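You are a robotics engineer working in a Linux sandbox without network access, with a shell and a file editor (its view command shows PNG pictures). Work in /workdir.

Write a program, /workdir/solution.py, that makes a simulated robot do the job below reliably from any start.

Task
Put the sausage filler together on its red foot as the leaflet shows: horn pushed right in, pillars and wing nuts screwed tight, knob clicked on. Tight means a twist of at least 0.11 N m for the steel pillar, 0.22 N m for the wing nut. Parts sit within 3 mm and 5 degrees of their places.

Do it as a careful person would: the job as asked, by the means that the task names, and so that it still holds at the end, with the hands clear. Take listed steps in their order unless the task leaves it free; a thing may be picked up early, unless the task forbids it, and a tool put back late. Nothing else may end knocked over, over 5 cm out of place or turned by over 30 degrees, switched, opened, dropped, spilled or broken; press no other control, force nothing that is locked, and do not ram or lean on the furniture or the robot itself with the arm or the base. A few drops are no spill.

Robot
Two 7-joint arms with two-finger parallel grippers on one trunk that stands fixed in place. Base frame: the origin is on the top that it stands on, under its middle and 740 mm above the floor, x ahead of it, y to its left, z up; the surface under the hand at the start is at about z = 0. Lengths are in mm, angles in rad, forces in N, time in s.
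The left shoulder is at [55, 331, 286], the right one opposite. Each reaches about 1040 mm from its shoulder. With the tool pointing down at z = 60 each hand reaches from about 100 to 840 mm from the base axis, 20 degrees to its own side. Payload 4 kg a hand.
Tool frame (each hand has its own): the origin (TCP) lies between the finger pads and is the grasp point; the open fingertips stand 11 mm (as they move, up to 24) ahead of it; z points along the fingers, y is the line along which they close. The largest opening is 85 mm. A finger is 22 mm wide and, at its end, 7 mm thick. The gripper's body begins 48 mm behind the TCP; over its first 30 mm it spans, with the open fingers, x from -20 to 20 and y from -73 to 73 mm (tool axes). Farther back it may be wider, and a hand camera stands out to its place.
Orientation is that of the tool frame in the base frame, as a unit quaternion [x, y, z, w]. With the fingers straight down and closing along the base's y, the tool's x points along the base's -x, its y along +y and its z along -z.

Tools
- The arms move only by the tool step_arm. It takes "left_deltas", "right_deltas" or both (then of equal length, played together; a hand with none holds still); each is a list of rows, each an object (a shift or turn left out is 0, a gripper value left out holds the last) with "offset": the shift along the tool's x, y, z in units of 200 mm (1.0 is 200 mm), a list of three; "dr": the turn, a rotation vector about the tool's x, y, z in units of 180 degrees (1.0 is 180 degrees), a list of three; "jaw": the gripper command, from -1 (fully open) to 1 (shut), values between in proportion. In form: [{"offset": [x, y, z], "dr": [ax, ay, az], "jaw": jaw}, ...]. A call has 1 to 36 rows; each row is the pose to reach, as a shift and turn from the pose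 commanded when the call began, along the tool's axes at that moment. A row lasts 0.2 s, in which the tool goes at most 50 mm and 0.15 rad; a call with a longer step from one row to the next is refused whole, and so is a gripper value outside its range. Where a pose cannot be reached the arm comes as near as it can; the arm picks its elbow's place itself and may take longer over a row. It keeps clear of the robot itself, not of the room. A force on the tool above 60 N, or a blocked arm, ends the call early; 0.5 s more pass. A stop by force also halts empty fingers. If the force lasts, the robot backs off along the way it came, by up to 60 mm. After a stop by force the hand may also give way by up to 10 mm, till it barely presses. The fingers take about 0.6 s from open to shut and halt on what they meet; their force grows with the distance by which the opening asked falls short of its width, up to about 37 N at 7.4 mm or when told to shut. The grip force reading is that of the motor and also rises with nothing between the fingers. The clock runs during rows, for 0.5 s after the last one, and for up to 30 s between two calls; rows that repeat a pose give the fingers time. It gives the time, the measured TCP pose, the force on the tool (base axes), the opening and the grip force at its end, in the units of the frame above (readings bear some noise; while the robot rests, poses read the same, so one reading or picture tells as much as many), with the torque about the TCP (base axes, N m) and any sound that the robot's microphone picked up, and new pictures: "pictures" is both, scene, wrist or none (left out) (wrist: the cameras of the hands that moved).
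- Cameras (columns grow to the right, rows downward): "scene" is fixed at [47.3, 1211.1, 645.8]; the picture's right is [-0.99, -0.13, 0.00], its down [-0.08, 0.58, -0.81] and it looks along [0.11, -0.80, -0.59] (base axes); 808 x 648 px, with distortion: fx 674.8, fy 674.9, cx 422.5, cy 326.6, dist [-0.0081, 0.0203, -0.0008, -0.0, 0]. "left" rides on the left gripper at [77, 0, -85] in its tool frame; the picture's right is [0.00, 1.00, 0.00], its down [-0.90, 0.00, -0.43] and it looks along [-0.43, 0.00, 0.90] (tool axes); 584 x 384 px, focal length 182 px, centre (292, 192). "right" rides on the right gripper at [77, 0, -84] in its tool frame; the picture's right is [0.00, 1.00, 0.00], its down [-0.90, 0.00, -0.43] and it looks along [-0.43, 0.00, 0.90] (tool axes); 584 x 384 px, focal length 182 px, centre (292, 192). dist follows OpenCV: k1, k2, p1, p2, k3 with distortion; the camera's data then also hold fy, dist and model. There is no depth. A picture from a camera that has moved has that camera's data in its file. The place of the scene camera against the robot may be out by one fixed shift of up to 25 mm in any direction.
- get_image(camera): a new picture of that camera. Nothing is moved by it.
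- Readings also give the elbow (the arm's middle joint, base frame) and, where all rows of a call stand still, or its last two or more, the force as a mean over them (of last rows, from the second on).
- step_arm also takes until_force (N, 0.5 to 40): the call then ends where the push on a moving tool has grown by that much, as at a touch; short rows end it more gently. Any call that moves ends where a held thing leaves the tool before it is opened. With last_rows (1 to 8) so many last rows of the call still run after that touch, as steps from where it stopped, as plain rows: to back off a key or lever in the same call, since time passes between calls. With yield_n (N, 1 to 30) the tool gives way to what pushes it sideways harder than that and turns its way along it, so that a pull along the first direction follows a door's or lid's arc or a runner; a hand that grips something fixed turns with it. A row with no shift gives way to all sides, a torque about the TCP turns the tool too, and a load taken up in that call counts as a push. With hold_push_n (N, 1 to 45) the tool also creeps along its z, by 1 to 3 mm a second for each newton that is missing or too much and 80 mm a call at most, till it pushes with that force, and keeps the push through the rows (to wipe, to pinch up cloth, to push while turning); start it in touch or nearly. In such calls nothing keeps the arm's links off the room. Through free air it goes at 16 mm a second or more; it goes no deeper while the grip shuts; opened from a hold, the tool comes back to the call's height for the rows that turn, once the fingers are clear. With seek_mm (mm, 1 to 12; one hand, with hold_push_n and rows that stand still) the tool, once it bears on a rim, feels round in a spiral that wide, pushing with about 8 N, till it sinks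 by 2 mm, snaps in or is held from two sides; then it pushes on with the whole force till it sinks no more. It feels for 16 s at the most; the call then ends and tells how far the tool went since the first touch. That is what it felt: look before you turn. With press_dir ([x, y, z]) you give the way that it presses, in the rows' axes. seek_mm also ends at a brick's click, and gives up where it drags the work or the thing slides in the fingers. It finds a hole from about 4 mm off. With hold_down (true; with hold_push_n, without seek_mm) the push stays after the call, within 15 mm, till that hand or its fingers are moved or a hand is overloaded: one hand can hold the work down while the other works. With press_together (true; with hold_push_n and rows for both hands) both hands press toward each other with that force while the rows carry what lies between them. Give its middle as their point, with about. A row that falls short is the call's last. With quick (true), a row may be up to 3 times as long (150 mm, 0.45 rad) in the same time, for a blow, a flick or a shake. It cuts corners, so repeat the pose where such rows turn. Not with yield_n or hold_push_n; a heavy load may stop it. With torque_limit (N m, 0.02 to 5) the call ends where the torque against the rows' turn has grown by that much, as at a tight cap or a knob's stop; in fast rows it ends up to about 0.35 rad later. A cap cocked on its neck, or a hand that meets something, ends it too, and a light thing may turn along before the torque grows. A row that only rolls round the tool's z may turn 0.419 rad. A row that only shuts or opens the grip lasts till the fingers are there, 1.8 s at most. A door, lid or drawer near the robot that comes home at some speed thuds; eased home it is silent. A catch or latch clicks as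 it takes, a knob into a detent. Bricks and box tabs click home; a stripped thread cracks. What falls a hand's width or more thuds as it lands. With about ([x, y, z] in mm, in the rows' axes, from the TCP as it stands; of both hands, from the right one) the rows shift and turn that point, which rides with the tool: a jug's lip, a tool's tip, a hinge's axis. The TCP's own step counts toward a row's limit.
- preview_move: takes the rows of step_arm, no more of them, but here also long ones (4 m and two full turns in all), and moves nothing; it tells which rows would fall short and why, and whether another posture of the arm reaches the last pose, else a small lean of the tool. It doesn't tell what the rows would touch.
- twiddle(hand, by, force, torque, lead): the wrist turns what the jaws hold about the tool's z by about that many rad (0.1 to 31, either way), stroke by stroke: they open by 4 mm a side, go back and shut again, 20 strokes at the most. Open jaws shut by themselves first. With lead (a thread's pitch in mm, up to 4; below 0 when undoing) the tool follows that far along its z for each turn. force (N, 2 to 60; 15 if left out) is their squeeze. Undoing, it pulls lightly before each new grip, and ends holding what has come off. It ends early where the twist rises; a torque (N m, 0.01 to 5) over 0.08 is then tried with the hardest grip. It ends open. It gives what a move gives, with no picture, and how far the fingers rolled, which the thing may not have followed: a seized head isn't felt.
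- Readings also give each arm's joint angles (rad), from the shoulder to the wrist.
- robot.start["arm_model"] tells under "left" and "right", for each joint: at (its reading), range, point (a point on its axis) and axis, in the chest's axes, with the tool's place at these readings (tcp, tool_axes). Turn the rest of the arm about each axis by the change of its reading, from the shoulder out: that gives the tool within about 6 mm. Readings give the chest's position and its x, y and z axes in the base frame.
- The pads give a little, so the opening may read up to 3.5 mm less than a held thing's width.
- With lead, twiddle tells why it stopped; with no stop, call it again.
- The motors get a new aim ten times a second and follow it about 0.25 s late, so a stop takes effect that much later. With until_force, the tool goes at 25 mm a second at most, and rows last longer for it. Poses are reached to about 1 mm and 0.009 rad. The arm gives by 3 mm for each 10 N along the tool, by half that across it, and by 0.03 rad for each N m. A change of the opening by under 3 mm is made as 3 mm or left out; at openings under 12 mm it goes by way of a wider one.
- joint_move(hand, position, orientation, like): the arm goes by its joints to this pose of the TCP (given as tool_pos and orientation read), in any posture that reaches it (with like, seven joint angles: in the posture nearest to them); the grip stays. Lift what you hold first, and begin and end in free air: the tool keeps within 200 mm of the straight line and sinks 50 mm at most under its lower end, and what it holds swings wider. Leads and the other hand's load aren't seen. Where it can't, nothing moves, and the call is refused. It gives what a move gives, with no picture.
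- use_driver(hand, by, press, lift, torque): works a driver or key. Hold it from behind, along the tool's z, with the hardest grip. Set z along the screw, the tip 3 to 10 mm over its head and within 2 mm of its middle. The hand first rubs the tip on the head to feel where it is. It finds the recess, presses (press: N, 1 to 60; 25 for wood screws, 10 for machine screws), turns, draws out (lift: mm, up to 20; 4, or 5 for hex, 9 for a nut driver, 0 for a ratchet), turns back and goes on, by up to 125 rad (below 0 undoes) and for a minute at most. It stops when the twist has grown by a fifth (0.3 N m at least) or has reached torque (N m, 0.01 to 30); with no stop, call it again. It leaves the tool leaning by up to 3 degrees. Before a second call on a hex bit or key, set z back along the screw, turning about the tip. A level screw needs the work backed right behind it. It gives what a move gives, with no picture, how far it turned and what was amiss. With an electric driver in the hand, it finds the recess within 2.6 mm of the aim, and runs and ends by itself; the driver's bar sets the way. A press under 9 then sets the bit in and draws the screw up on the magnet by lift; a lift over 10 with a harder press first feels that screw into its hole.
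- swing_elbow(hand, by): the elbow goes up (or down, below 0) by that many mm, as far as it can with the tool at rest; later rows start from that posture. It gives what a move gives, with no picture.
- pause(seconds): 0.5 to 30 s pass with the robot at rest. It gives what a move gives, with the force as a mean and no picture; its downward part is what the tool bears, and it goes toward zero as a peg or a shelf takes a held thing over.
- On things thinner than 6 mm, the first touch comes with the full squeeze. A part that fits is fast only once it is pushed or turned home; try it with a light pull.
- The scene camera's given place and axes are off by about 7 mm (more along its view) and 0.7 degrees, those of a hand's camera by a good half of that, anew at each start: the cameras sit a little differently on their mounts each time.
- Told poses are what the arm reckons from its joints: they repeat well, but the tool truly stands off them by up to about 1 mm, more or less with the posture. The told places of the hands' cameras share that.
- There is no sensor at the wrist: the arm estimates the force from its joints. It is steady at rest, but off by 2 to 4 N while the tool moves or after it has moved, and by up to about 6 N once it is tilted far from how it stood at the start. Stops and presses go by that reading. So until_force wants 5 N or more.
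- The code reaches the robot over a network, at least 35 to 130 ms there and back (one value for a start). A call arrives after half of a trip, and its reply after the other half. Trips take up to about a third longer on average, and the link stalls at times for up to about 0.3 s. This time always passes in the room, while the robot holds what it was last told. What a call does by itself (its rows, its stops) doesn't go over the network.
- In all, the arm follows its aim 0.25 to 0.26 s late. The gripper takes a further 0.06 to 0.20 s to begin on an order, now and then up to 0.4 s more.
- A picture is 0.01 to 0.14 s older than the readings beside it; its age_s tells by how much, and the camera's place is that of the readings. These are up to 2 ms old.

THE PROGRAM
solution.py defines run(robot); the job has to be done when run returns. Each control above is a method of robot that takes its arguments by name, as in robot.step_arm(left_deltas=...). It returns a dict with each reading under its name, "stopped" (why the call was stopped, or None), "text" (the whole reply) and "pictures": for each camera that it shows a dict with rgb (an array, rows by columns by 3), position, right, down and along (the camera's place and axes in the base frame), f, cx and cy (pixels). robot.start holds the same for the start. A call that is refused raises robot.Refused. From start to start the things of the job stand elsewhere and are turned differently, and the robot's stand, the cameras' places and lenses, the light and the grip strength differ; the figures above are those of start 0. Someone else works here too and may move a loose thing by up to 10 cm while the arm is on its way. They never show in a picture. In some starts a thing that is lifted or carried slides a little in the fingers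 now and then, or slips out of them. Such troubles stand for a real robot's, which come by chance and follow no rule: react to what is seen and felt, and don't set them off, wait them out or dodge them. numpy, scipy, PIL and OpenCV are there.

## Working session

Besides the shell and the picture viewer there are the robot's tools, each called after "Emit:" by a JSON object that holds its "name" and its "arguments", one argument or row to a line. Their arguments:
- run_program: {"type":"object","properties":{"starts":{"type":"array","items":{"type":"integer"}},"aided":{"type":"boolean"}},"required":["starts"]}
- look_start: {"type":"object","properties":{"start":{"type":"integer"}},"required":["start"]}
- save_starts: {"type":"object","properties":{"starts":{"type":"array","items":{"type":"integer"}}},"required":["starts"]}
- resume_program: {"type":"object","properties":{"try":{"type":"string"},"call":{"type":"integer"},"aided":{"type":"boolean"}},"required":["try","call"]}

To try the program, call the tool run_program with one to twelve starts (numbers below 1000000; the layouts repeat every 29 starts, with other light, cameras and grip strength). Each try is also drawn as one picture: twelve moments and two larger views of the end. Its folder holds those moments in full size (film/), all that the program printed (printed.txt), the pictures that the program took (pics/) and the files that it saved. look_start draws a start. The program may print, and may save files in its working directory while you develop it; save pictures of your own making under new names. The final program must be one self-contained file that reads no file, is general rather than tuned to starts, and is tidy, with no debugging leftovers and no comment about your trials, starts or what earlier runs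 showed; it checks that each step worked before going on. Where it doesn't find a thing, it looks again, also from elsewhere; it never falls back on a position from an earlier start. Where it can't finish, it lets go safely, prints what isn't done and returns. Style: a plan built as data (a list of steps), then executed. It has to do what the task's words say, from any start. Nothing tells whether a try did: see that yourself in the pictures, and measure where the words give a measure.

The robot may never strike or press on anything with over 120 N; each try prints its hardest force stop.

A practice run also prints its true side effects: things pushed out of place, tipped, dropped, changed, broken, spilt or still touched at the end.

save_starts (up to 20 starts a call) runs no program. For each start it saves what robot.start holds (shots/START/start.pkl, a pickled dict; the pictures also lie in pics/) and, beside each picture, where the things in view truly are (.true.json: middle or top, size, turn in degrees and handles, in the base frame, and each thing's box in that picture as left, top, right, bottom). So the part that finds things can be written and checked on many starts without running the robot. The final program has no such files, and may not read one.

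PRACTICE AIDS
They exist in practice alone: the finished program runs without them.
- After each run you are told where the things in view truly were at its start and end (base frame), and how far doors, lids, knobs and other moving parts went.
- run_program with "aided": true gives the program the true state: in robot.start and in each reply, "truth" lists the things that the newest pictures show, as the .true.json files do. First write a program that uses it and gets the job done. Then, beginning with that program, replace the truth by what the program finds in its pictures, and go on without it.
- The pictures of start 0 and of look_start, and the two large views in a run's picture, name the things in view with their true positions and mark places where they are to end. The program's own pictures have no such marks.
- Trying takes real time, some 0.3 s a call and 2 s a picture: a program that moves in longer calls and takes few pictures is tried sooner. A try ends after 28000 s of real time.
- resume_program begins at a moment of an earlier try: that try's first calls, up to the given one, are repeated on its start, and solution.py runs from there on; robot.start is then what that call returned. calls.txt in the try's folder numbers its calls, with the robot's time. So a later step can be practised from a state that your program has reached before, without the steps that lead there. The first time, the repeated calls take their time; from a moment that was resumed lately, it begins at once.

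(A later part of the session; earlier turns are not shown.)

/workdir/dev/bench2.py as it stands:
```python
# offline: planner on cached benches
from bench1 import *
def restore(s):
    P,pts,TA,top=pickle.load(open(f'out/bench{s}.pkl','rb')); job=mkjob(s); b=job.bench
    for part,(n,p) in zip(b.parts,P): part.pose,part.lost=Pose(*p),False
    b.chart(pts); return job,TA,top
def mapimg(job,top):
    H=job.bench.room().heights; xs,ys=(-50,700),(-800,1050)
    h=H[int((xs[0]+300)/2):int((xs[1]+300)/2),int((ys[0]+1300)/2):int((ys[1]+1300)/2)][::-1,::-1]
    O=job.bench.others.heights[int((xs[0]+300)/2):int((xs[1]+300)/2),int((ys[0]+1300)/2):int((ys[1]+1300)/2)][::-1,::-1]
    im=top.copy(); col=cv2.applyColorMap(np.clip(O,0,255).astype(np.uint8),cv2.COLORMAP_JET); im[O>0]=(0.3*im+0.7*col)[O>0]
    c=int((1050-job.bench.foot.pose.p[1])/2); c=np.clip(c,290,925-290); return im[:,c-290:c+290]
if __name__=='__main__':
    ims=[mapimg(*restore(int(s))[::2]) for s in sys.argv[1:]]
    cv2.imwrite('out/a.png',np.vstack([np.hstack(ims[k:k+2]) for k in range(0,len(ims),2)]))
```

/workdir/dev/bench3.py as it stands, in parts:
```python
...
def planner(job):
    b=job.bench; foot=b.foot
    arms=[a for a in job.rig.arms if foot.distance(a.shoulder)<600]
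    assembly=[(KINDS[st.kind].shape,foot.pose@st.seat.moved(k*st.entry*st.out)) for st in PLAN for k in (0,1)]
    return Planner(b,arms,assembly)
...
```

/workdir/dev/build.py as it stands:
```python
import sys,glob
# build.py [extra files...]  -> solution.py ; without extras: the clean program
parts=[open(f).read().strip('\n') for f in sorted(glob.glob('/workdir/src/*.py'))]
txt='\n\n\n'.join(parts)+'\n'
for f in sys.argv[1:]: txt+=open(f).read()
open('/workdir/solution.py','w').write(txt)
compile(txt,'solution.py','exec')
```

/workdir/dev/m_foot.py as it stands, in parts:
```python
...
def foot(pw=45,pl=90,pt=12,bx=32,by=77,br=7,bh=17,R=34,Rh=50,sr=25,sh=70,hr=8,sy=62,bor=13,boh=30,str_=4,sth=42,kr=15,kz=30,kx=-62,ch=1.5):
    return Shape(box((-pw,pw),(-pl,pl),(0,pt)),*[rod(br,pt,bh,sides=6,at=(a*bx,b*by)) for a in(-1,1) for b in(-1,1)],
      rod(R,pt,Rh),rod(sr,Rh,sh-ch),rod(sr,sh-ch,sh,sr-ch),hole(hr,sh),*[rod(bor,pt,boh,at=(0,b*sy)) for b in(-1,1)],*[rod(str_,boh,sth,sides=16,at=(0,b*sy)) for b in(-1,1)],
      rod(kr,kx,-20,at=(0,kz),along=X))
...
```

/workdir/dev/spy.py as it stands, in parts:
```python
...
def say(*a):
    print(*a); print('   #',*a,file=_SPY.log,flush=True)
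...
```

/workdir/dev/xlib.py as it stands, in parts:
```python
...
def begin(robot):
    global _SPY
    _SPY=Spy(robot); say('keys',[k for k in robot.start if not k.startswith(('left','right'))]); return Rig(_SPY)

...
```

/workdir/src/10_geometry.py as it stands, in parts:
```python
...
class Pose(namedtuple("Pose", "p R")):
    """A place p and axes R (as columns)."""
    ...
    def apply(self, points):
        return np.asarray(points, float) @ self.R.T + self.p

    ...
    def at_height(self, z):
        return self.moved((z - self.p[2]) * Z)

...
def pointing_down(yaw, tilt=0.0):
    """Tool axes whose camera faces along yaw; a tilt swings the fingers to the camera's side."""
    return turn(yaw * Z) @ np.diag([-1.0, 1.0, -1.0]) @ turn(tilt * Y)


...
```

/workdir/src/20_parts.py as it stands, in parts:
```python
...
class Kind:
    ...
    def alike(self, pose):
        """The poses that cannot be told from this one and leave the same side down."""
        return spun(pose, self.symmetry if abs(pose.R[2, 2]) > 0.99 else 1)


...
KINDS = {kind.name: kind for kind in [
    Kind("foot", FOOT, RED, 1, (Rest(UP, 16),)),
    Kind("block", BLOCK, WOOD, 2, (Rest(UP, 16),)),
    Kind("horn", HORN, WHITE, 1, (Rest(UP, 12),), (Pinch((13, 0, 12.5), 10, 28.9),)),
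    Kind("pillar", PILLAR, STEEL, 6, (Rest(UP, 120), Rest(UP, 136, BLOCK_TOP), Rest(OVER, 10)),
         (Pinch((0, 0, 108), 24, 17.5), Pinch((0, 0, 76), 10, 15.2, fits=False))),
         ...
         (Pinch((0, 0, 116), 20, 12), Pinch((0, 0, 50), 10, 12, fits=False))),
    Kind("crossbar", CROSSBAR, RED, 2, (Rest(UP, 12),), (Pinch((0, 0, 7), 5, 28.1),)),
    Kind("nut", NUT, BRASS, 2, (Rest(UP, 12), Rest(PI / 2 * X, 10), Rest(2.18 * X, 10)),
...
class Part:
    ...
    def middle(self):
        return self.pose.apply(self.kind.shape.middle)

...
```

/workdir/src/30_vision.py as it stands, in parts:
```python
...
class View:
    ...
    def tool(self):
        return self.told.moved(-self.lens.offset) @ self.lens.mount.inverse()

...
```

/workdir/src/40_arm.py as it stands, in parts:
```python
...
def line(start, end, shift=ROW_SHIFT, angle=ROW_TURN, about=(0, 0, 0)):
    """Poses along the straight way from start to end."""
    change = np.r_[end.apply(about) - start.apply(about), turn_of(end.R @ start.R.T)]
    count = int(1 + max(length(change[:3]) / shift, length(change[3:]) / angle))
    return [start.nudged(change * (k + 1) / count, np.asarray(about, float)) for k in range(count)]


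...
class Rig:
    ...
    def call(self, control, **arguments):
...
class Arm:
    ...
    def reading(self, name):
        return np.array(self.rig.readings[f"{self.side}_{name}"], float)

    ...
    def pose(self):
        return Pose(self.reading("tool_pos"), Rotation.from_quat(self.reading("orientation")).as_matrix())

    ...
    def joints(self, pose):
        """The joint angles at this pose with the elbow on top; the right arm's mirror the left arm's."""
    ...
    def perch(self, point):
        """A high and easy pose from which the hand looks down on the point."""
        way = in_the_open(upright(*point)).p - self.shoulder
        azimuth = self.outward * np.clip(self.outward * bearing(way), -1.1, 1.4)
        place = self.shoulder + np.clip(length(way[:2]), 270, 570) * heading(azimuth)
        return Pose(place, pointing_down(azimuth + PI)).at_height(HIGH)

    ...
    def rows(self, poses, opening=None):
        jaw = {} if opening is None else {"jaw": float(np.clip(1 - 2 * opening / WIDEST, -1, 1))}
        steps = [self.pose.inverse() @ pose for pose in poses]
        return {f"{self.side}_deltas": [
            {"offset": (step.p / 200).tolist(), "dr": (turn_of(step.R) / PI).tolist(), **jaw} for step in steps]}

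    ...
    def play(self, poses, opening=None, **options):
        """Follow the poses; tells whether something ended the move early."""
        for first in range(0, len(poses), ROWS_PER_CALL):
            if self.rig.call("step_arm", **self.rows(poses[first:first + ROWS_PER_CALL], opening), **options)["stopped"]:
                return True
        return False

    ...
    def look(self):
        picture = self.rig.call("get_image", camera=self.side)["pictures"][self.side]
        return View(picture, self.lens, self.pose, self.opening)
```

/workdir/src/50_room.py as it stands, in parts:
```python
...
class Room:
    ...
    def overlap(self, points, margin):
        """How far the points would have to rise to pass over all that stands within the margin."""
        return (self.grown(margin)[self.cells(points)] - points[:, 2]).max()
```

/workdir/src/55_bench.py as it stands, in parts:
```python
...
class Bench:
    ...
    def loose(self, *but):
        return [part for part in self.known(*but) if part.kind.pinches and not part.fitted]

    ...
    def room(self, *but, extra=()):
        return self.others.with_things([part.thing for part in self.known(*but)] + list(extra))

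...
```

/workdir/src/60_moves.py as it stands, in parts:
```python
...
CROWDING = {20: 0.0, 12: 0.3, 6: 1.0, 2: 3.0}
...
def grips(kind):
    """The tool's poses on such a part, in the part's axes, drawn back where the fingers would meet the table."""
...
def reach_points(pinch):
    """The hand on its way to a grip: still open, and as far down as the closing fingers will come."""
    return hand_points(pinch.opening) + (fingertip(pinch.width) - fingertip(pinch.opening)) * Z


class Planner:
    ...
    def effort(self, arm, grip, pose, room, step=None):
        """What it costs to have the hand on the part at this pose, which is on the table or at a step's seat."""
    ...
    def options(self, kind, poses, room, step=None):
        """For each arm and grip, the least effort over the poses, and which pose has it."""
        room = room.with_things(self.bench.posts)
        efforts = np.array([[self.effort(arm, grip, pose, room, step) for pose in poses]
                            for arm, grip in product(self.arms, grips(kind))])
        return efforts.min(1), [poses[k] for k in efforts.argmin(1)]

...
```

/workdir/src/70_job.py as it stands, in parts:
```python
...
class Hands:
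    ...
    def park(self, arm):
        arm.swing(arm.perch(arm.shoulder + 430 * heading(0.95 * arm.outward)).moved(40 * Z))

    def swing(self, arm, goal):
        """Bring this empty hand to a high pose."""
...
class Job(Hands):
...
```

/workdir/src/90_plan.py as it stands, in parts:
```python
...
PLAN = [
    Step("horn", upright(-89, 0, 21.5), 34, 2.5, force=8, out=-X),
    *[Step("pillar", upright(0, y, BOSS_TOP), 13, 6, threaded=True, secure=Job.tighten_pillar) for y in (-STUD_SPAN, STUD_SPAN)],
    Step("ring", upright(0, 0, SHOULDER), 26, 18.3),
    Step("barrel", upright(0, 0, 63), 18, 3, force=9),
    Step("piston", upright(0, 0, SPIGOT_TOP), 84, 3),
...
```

```bash
cd /workdir/dev; cat > t.py <<'E'
from bench3 import *
for k in KINDS.values():
    if k.pinches: print(k.name,len(grips(k)),sorted({(k.pinches.index(g.pinch),round(np.degrees(g.tilt))) for g in grips(k)})[:8])
job,TA,top=restore(47); pl=planner(job); b=job.bench
for st in PLAN:
    part=[p for p in b.loose() if p.kind.name==st.kind][0]; room=b.room(part,extra=b.posts)
    if st.kind in('ring','crossbar'):
      for a in pl.arms:
        for g in grips(part.kind):
            if g.tilt<0.1:
                seat=b.foot.pose@st.seat; tool=seat@g.tool; t0=part.pose@g.tool
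                print(st.kind,a.side,part.pose.p.round(),g.tool.p,pl.effort(a,g,part.pose,room),a.joints(t0),[round(float(room.overlap(t0.apply(reach_points(g.pinch)),m))) for m in CROWDING],'|',pl.effort(a,g,seat,room,st),a.joints(tool),[round(float(room.overlap(tool.apply(reach_points(g.pinch)),m))) for m in CROWDING])
    part.pose=b.foot.pose@st.seat; part.fitted=True
E
python3 t.py
```

```text
horn 26 [(0, 0), (0, 7), (0, 15), (0, 22), (0, 30), (0, 45), (0, 60)]
pillar 60 [(0, 0), (0, 7), (0, 15), (0, 22), (0, 30), (0, 45), (0, 60), (0, 75)]
ring 26 [(0, 0), (0, 7), (0, 15), (0, 22), (0, 30), (0, 45), (0, 60)]
barrel 34 [(0, 0), (0, 7), (0, 15), (0, 22), (0, 30), (0, 45), (0, 60), (0, 75)]
piston 53 [(0, 0), (0, 7), (0, 15), (0, 22), (0, 30), (0, 45), (0, 60), (0, 75)]
crossbar 26 [(0, 0), (0, 7), (0, 15), (0, 22), (0, 30), (0, 45), (0, 60)]
nut 94 [(0, 0), (0, 7), (0, 15), (0, 22), (0, 30), (0, 45), (0, 60), (1, 0)]
buffer 38 [(0, 0), (0, 7), (0, 15), (0, 22), (0, 30), (0, 45), (0, 60), (0, 75)]
knob 50 [(0, 0), (0, 7), (0, 15), (0, 22), (0, 30), (0, 45), (0, 60), (0, 75)]
ring left [ 143. -192.    0.] [ 0.   28.2  27.38] inf [ 1.4   0.8   0.    1.66 -0.    0.69  1.74] [46, 46, 28, 1] | inf [ 0.92  0.56  0.    1.93 -0.    0.65  2.22] [116, 116, 95, 76]
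ring left [ 143. -192.    0.] [ 0.   28.2  27.38] inf [ 1.4   0.8   0.    1.66 -0.    0.69 -1.4 ] [46, 46, 28, 1] | inf [ 0.92  0.56  0.    1.93 -0.    0.65 -0.92] [116, 116, 95, 76]
ring right [ 143. -192.    0.] [ 0.   28.2  27.38] inf [ 1.11  0.52 -0.    2.7   3.14  0.08 -1.11] [46, 46, 28, 1] | inf [ 0.92  0.56 -0.    1.93  0.    0.65  2.22] [116, 116, 95, 76]
ring right [ 143. -192.    0.] [ 0.   28.2  27.38] inf [ 1.11  0.52 -0.    2.7   3.14  0.08  2.04] [46, 46, 28, 1] | inf [ 0.92  0.56 -0.    1.93  0.    0.65 -0.92] [116, 116, 95, 76]
crossbar left [150. 134.   0.] [ 0.    0.   25.47] inf [ 1.14  0.53  0.    2.6  -0.    0.01 -0.88] [-102, -102, -102, -102] | 1.0758890478174195 [ 0.96  0.44  0.    1.73 -0.    0.97  0.61] [51, 11, -3, -3]
crossbar left [150. 134.   0.] [ 0.    0.   25.47] inf [ 1.14  0.53  0.    2.6  -0.    0.01  2.26] [-102, -102, -102, -102] | 1.0758890478174195 [ 0.96  0.44  0.    1.73 -0.    0.97 -2.53] [51, 11, -3, -3]
crossbar right [150. 134.   0.] [ 0.    0.   25.47] inf [ 1.38  0.76 -0.    1.76  0.    0.62 -1.63] [-102, -102, -102, -102] | 1.0000000000000053 [ 0.88  0.34 -0.    1.88  0.    0.91 -2.45] [51, 11, -3, -3]
crossbar right [150. 134.   0.] [ 0.    0.   25.47] inf [ 1.38  0.76 -0.    1.76  0.    0.62  1.51] [-102, -102, -102, -102] | 1.0000000000000053 [ 0.88  0.34 -0.    1.88  0.    0.91  0.69] [51, 11, -3, -3]
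```

```bash
cd /workdir/dev; python3 - <<'E'
import cv2,numpy as np
ims=[cv2.resize(cv2.imread(f'/workdir/shots/{n}/pics/000_scene.png'),None,fx=0.7,fy=0.7) for n in (15,17,21,5)]
h=min(i.shape[0] for i in ims); w=min(i.shape[1] for i in ims); ims=[cv2.resize(i,(w,h)) for i in ims]
cv2.imwrite('out/a.png',np.vstack([np.hstack(ims[:2]),np.hstack(ims[2:])]))
E
cat > t.py <<'E'
from bench3 import *
for s in STARTS:
    job,TA,top=restore(s); pl=planner(job); b=job.bench; o=[]
    for part in b.loose():
        e=pl.options(part.kind,part.kind.alike(part.pose),b.room(*b.loose()))[0].min()
        if e>3: o.append((part.kind.name,part.middle[:2].round(),round(np.degrees(part.pose.yaw)),round(float(e),1)))
    print(s%29,b.foot.pose.p[:2].round(),o)
E
python3 t.py
```

```text
0 [311. 470.] []
1 [199.  42.] [('ring', array([ -1., 122.]), 0, 3.7)]
2 [ 310. -131.] []
3 [311. 371.] [('horn', array([323., 608.]), -3, 3.0)]
4 [311. 370.] []
5 [ 310. -230.] [('horn', array([269.,  -0.]), 2, 3.1), ('crossbar', array([  93., -118.]), 143, 5.5)]
6 [310.  70.] []
7 [310. -81.] [('horn', array([381., 174.]), 13, 3.1)]
8 [311. 370.] []
9 [310. 170.] [('nut', array([317., 487.]), 64, 5.6)]
10 [310. 370.] []
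11 [311. 370.] [('piston', array([ 38., 212.]), 0, 3.1)]
12 [310.  70.] [('crossbar', array([167., 294.]), 91, 3.9)]
13 [ 312. -130.] [('buffer', array([ 225., -129.]), 0, 4.0)]
14 [ 309. -129.] []
15 [ 310. -179.] [('crossbar', array([  91., -175.]), 124, inf)]
16 [ 310. -230.] []
17 [311. 170.] [('crossbar', array([160., 155.]), 56, 8.6)]
18 [310. -30.] []
19 [ 310. -230.] [('crossbar', array([  90., -191.]), 74, inf)]
20 [310. 170.] [('barrel', array([  51., -100.]), 0, 5.5)]
21 [260.  20.] [('crossbar', array([114., 187.]), 107, 4.0), ('nut', array([192., 329.]), 112, 3.1)]
22 [312. 469.] []
23 [ 311. -130.] [('horn', array([297., 106.]), -3, 3.1), ('crossbar', array([128., 106.]), 101, inf)]
24 [310. 170.] []
25 [311. -30.] []
26 [311. 170.] []
27 [ 310. -180.] []
```

View /workdir/dev/out/a.png

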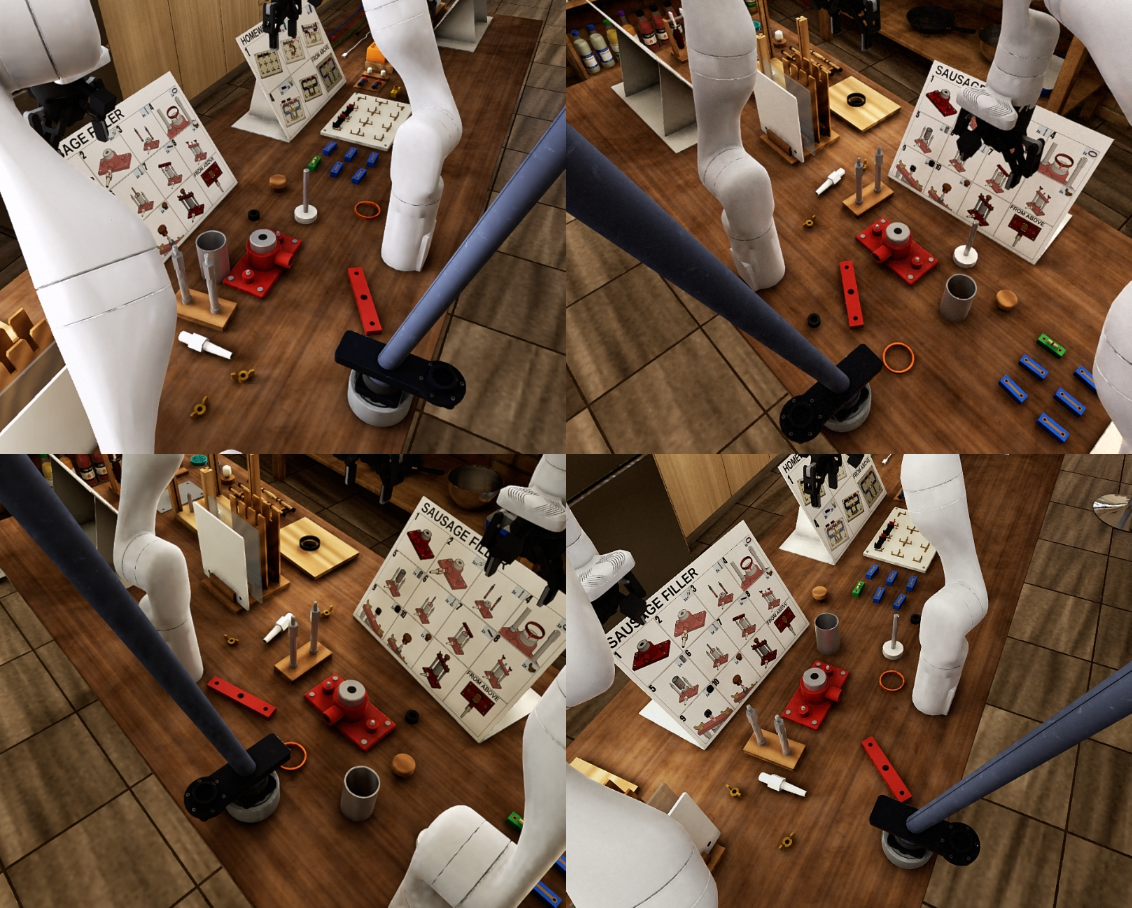

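```bash
cd /workdir
cat > dev/x3.py <<'E'
def run(robot):
    rig=begin(robot); L,R=rig.arms; job=Job(_SPY,PLAN); rig=job.rig; L,R=rig.arms
    job.park(L); job.park(R)
    L.swing(L.perch(np.array([230,-150,0.])))
    for x,y in ((160,-175),(120,-175),(91,-175),(60,-175),(40,-175)):
        for z in (200,120,30):
            g=Pose(np.array([x,y,z],float),pointing_down(np.radians(124)))
            r=rig.call('preview_move',**L.rows(line(L.pose,g.at_height(L.pose.p[2]),100,1)+line(g.at_height(L.pose.p[2]),g,50)))
            say(x,y,z,L.joints(g),r['text'][:300])
    for x in (160,120,91):
        g=Pose(np.array([x,-175,200.]),pointing_down(np.radians(124)))
        L.play(line(L.pose,g),until_force=10); say(L.pose.p,L.reading('joint angles'),L.reading('elbow'),L.reading('ft_force'))
    L.play(line(L.pose,g.at_height(70)),until_force=10); say(L.pose.p,L.reading('joint angles'),L.reading('elbow'),L.reading('ft_force'))
    L.look(); rig.call('get_image',camera='scene')
E
python3 dev/build.py dev/spy.py dev/xlib.py dev/x3.py
```

```text
(no output)
```

Emit:
{"name": "run_program", "arguments": {
  "starts": [44],
  "aided": true
}}

```text
start 44: the program ran to its end; ended at 41 s after 24 calls; force stops 0; side effects: none; picture: runs/035_start44/film.png
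truly, at the start (base frame, mm): orange seal ring middle [177.0, -432.0, 4.0], turned -103.0 degrees; steel barrel middle [385.0, -114.0, 45.0], turned -128.0 degrees; white piston middle [297.0, -351.0, 66.0], turned -173.0 degrees; red crossbar middle [91.0, -175.0, 7.0], turned -56.0 degrees; rubber buffer middle [402.0, -298.0, 7.0], turned 57.0 degrees; white filling horn middle [299.0, 48.0, 13.0], turned -88.0 degrees; steel pillar middle [324.0, -23.0, 88.0], turned -85.0 degrees; steel pillar middle [384.0, -18.0, 88.0], turned -85.0 degrees; wing nut middle [212.0, 68.0, 11.0], turned -142.0 degrees; wing nut middle [242.0, 149.0, 11.0], turned -94.0 degrees; wooden push knob middle [401.0, -416.0, 17.0], turned -140.0 degrees; green resistor block middle [364.0, -546.0, 11.0], turned -87.0 degrees; sausage filler leaflet middle [593.0, -179.0, 133.0], turned -89.0 degrees; blue link middle [302.0, -547.0, 8.0], turned -87.0 degrees; blue link middle [240.0, -545.0, 8.0], turned -94.0 degrees; blue link middle [357.0, -630.0, 8.0], turned -94.0 degrees
truly, at the end (base frame, mm): orange seal ring middle [177.0, -432.0, 4.0], turned -103.0 degrees; steel barrel middle [385.0, -114.0, 45.0], turned -128.0 degrees; white piston middle [297.0, -351.0, 66.0], turned -173.0 degrees; red crossbar middle [91.0, -175.0, 7.0], turned -56.0 degrees; rubber buffer middle [402.0, -298.0, 7.0], turned 57.0 degrees; white filling horn middle [299.0, 48.0, 13.0], turned -88.0 degrees; steel pillar middle [324.0, -23.0, 88.0], turned -85.0 degrees; steel pillar middle [384.0, -18.0, 88.0], turned -85.0 degrees; wing nut middle [212.0, 68.0, 11.0], turned -142.0 degrees; wing nut middle [242.0, 149.0, 11.0], turned -94.0 degrees; wooden push knob middle [401.0, -416.0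, 17.0], turned -140.0 degrees; pillar block middle [354.0, -20.0, 13.0], turned 5.0 degrees; blue link middle [295.0, -627.0, 8.0], turned -89.0 degrees; blue link middle [357.0, -630.0, 8.0], turned -94.0 degrees; blue link middle [235.0, -630.0, 8.0], turned -87.0 degrees; blue link middle [302.0, -547.0, 8.0], turned -87.0 degrees
keys ['stopped', 'text', 't', 'chest position', 'chest axes', 'truth', 'pictures', 'arm_model']
160 -175 200 [ 1.38  0.57  0.    1.42 -0.    1.15 -0.4 ] every row is in reach
160 -175 120 [ 1.38  0.67  0.    1.53 -0.    0.94 -0.4 ] every row is in reach
160 -175 30 [ 1.38  0.81  0.    1.6  -0.    0.73 -0.4 ] every row is in reach
120 -175 200 [ 1.45  0.56  0.    1.45 -0.    1.14 -0.48] every row is in reach
120 -175 120 [ 1.45  0.66  0.    1.56 -0.    0.93 -0.48] every row is in reach
120 -175 30 [ 1.45  0.8   0.    1.63 -0.    0.71 -0.48] every row is in reach
91 -175 200 [ 1.51  0.55  0.    1.46 -0.    1.13 -0.53] every row is in reach
91 -175 120 [ 1.51  0.65  0.    1.57 -0.    0.92 -0.53] every row is in reach
91 -175 30 [ 1.51  0.8   0.    1.64 -0.    0.71 -0.53] every row is in reach
60 -175 200 [ 1.57  0.55  0.    1.46 -0.    1.13 -0.59] every row is in reach
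60 -175 120 [ 1.57  0.65  0.    1.57 -0.    0.92 -0.59] every row is in reach
60 -175 30 [ 1.57  0.8   0.    1.64 -0.    0.7  -0.59] every row is in reach
40 -175 200 [ 1.61  0.55  0.    1.46 -0.    1.13 -0.63] every row is in reach
40 -175 120 [ 1.61  0.65  0.    1.57 -0.    0.92 -0.63] every row is in reach
40 -175 30 [ 1.61  0.8   0.    1.64 -0.    0.71 -0.63] every row is in reach
[ 160.4 -175.1  199.3] [ 1.35  0.57 -0.04  1.43  0.02  1.13 -0.41] [114.9 108.9 640.1] [-0.9  0.5  0.1]
[ 119.3 -175.1  200. ] [ 1.42  0.56 -0.05  1.45  0.02  1.13 -0.49] [ 98.9 109.8 641.9] [0.2 1.1 0.4]
[  91.5 -175.1  200.4] [ 1.48  0.56 -0.05  1.45  0.03  1.14 -0.56] [ 86.1 107.9 642.8] [-0.5  1.1  0. ]
[  91.  -175.4   69.4] [ 1.49  0.74 -0.03  1.61  0.03  0.81 -0.56] [ 88.   49.1 597.9] [-0.6  1.   0.2]
```

```bash
cd /workdir; wc -l src/*.py; ls dev
```

```text
   17 src/00_head.py
  168 src/10_geometry.py
  124 src/20_parts.py
   37 src/25_hand.py
  159 src/30_vision.py
  113 src/35_search.py
  157 src/40_arm.py
   43 src/50_room.py
   59 src/55_bench.py
  142 src/60_moves.py
  365 src/70_job.py
   29 src/90_plan.py
 1413 total
bench1.py
bench2.py
bench3.py
build.py
data.py
det.py
det2.py
detrep.py
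e1.py
explore_lib.py
geo.py
lib.py
m_foot.py
m_parts.py
out
sheet.py
spy.py
ster.py
t.py
t2.py
vis.py
x1.py
x2.py
x3.py
xlib.py
```

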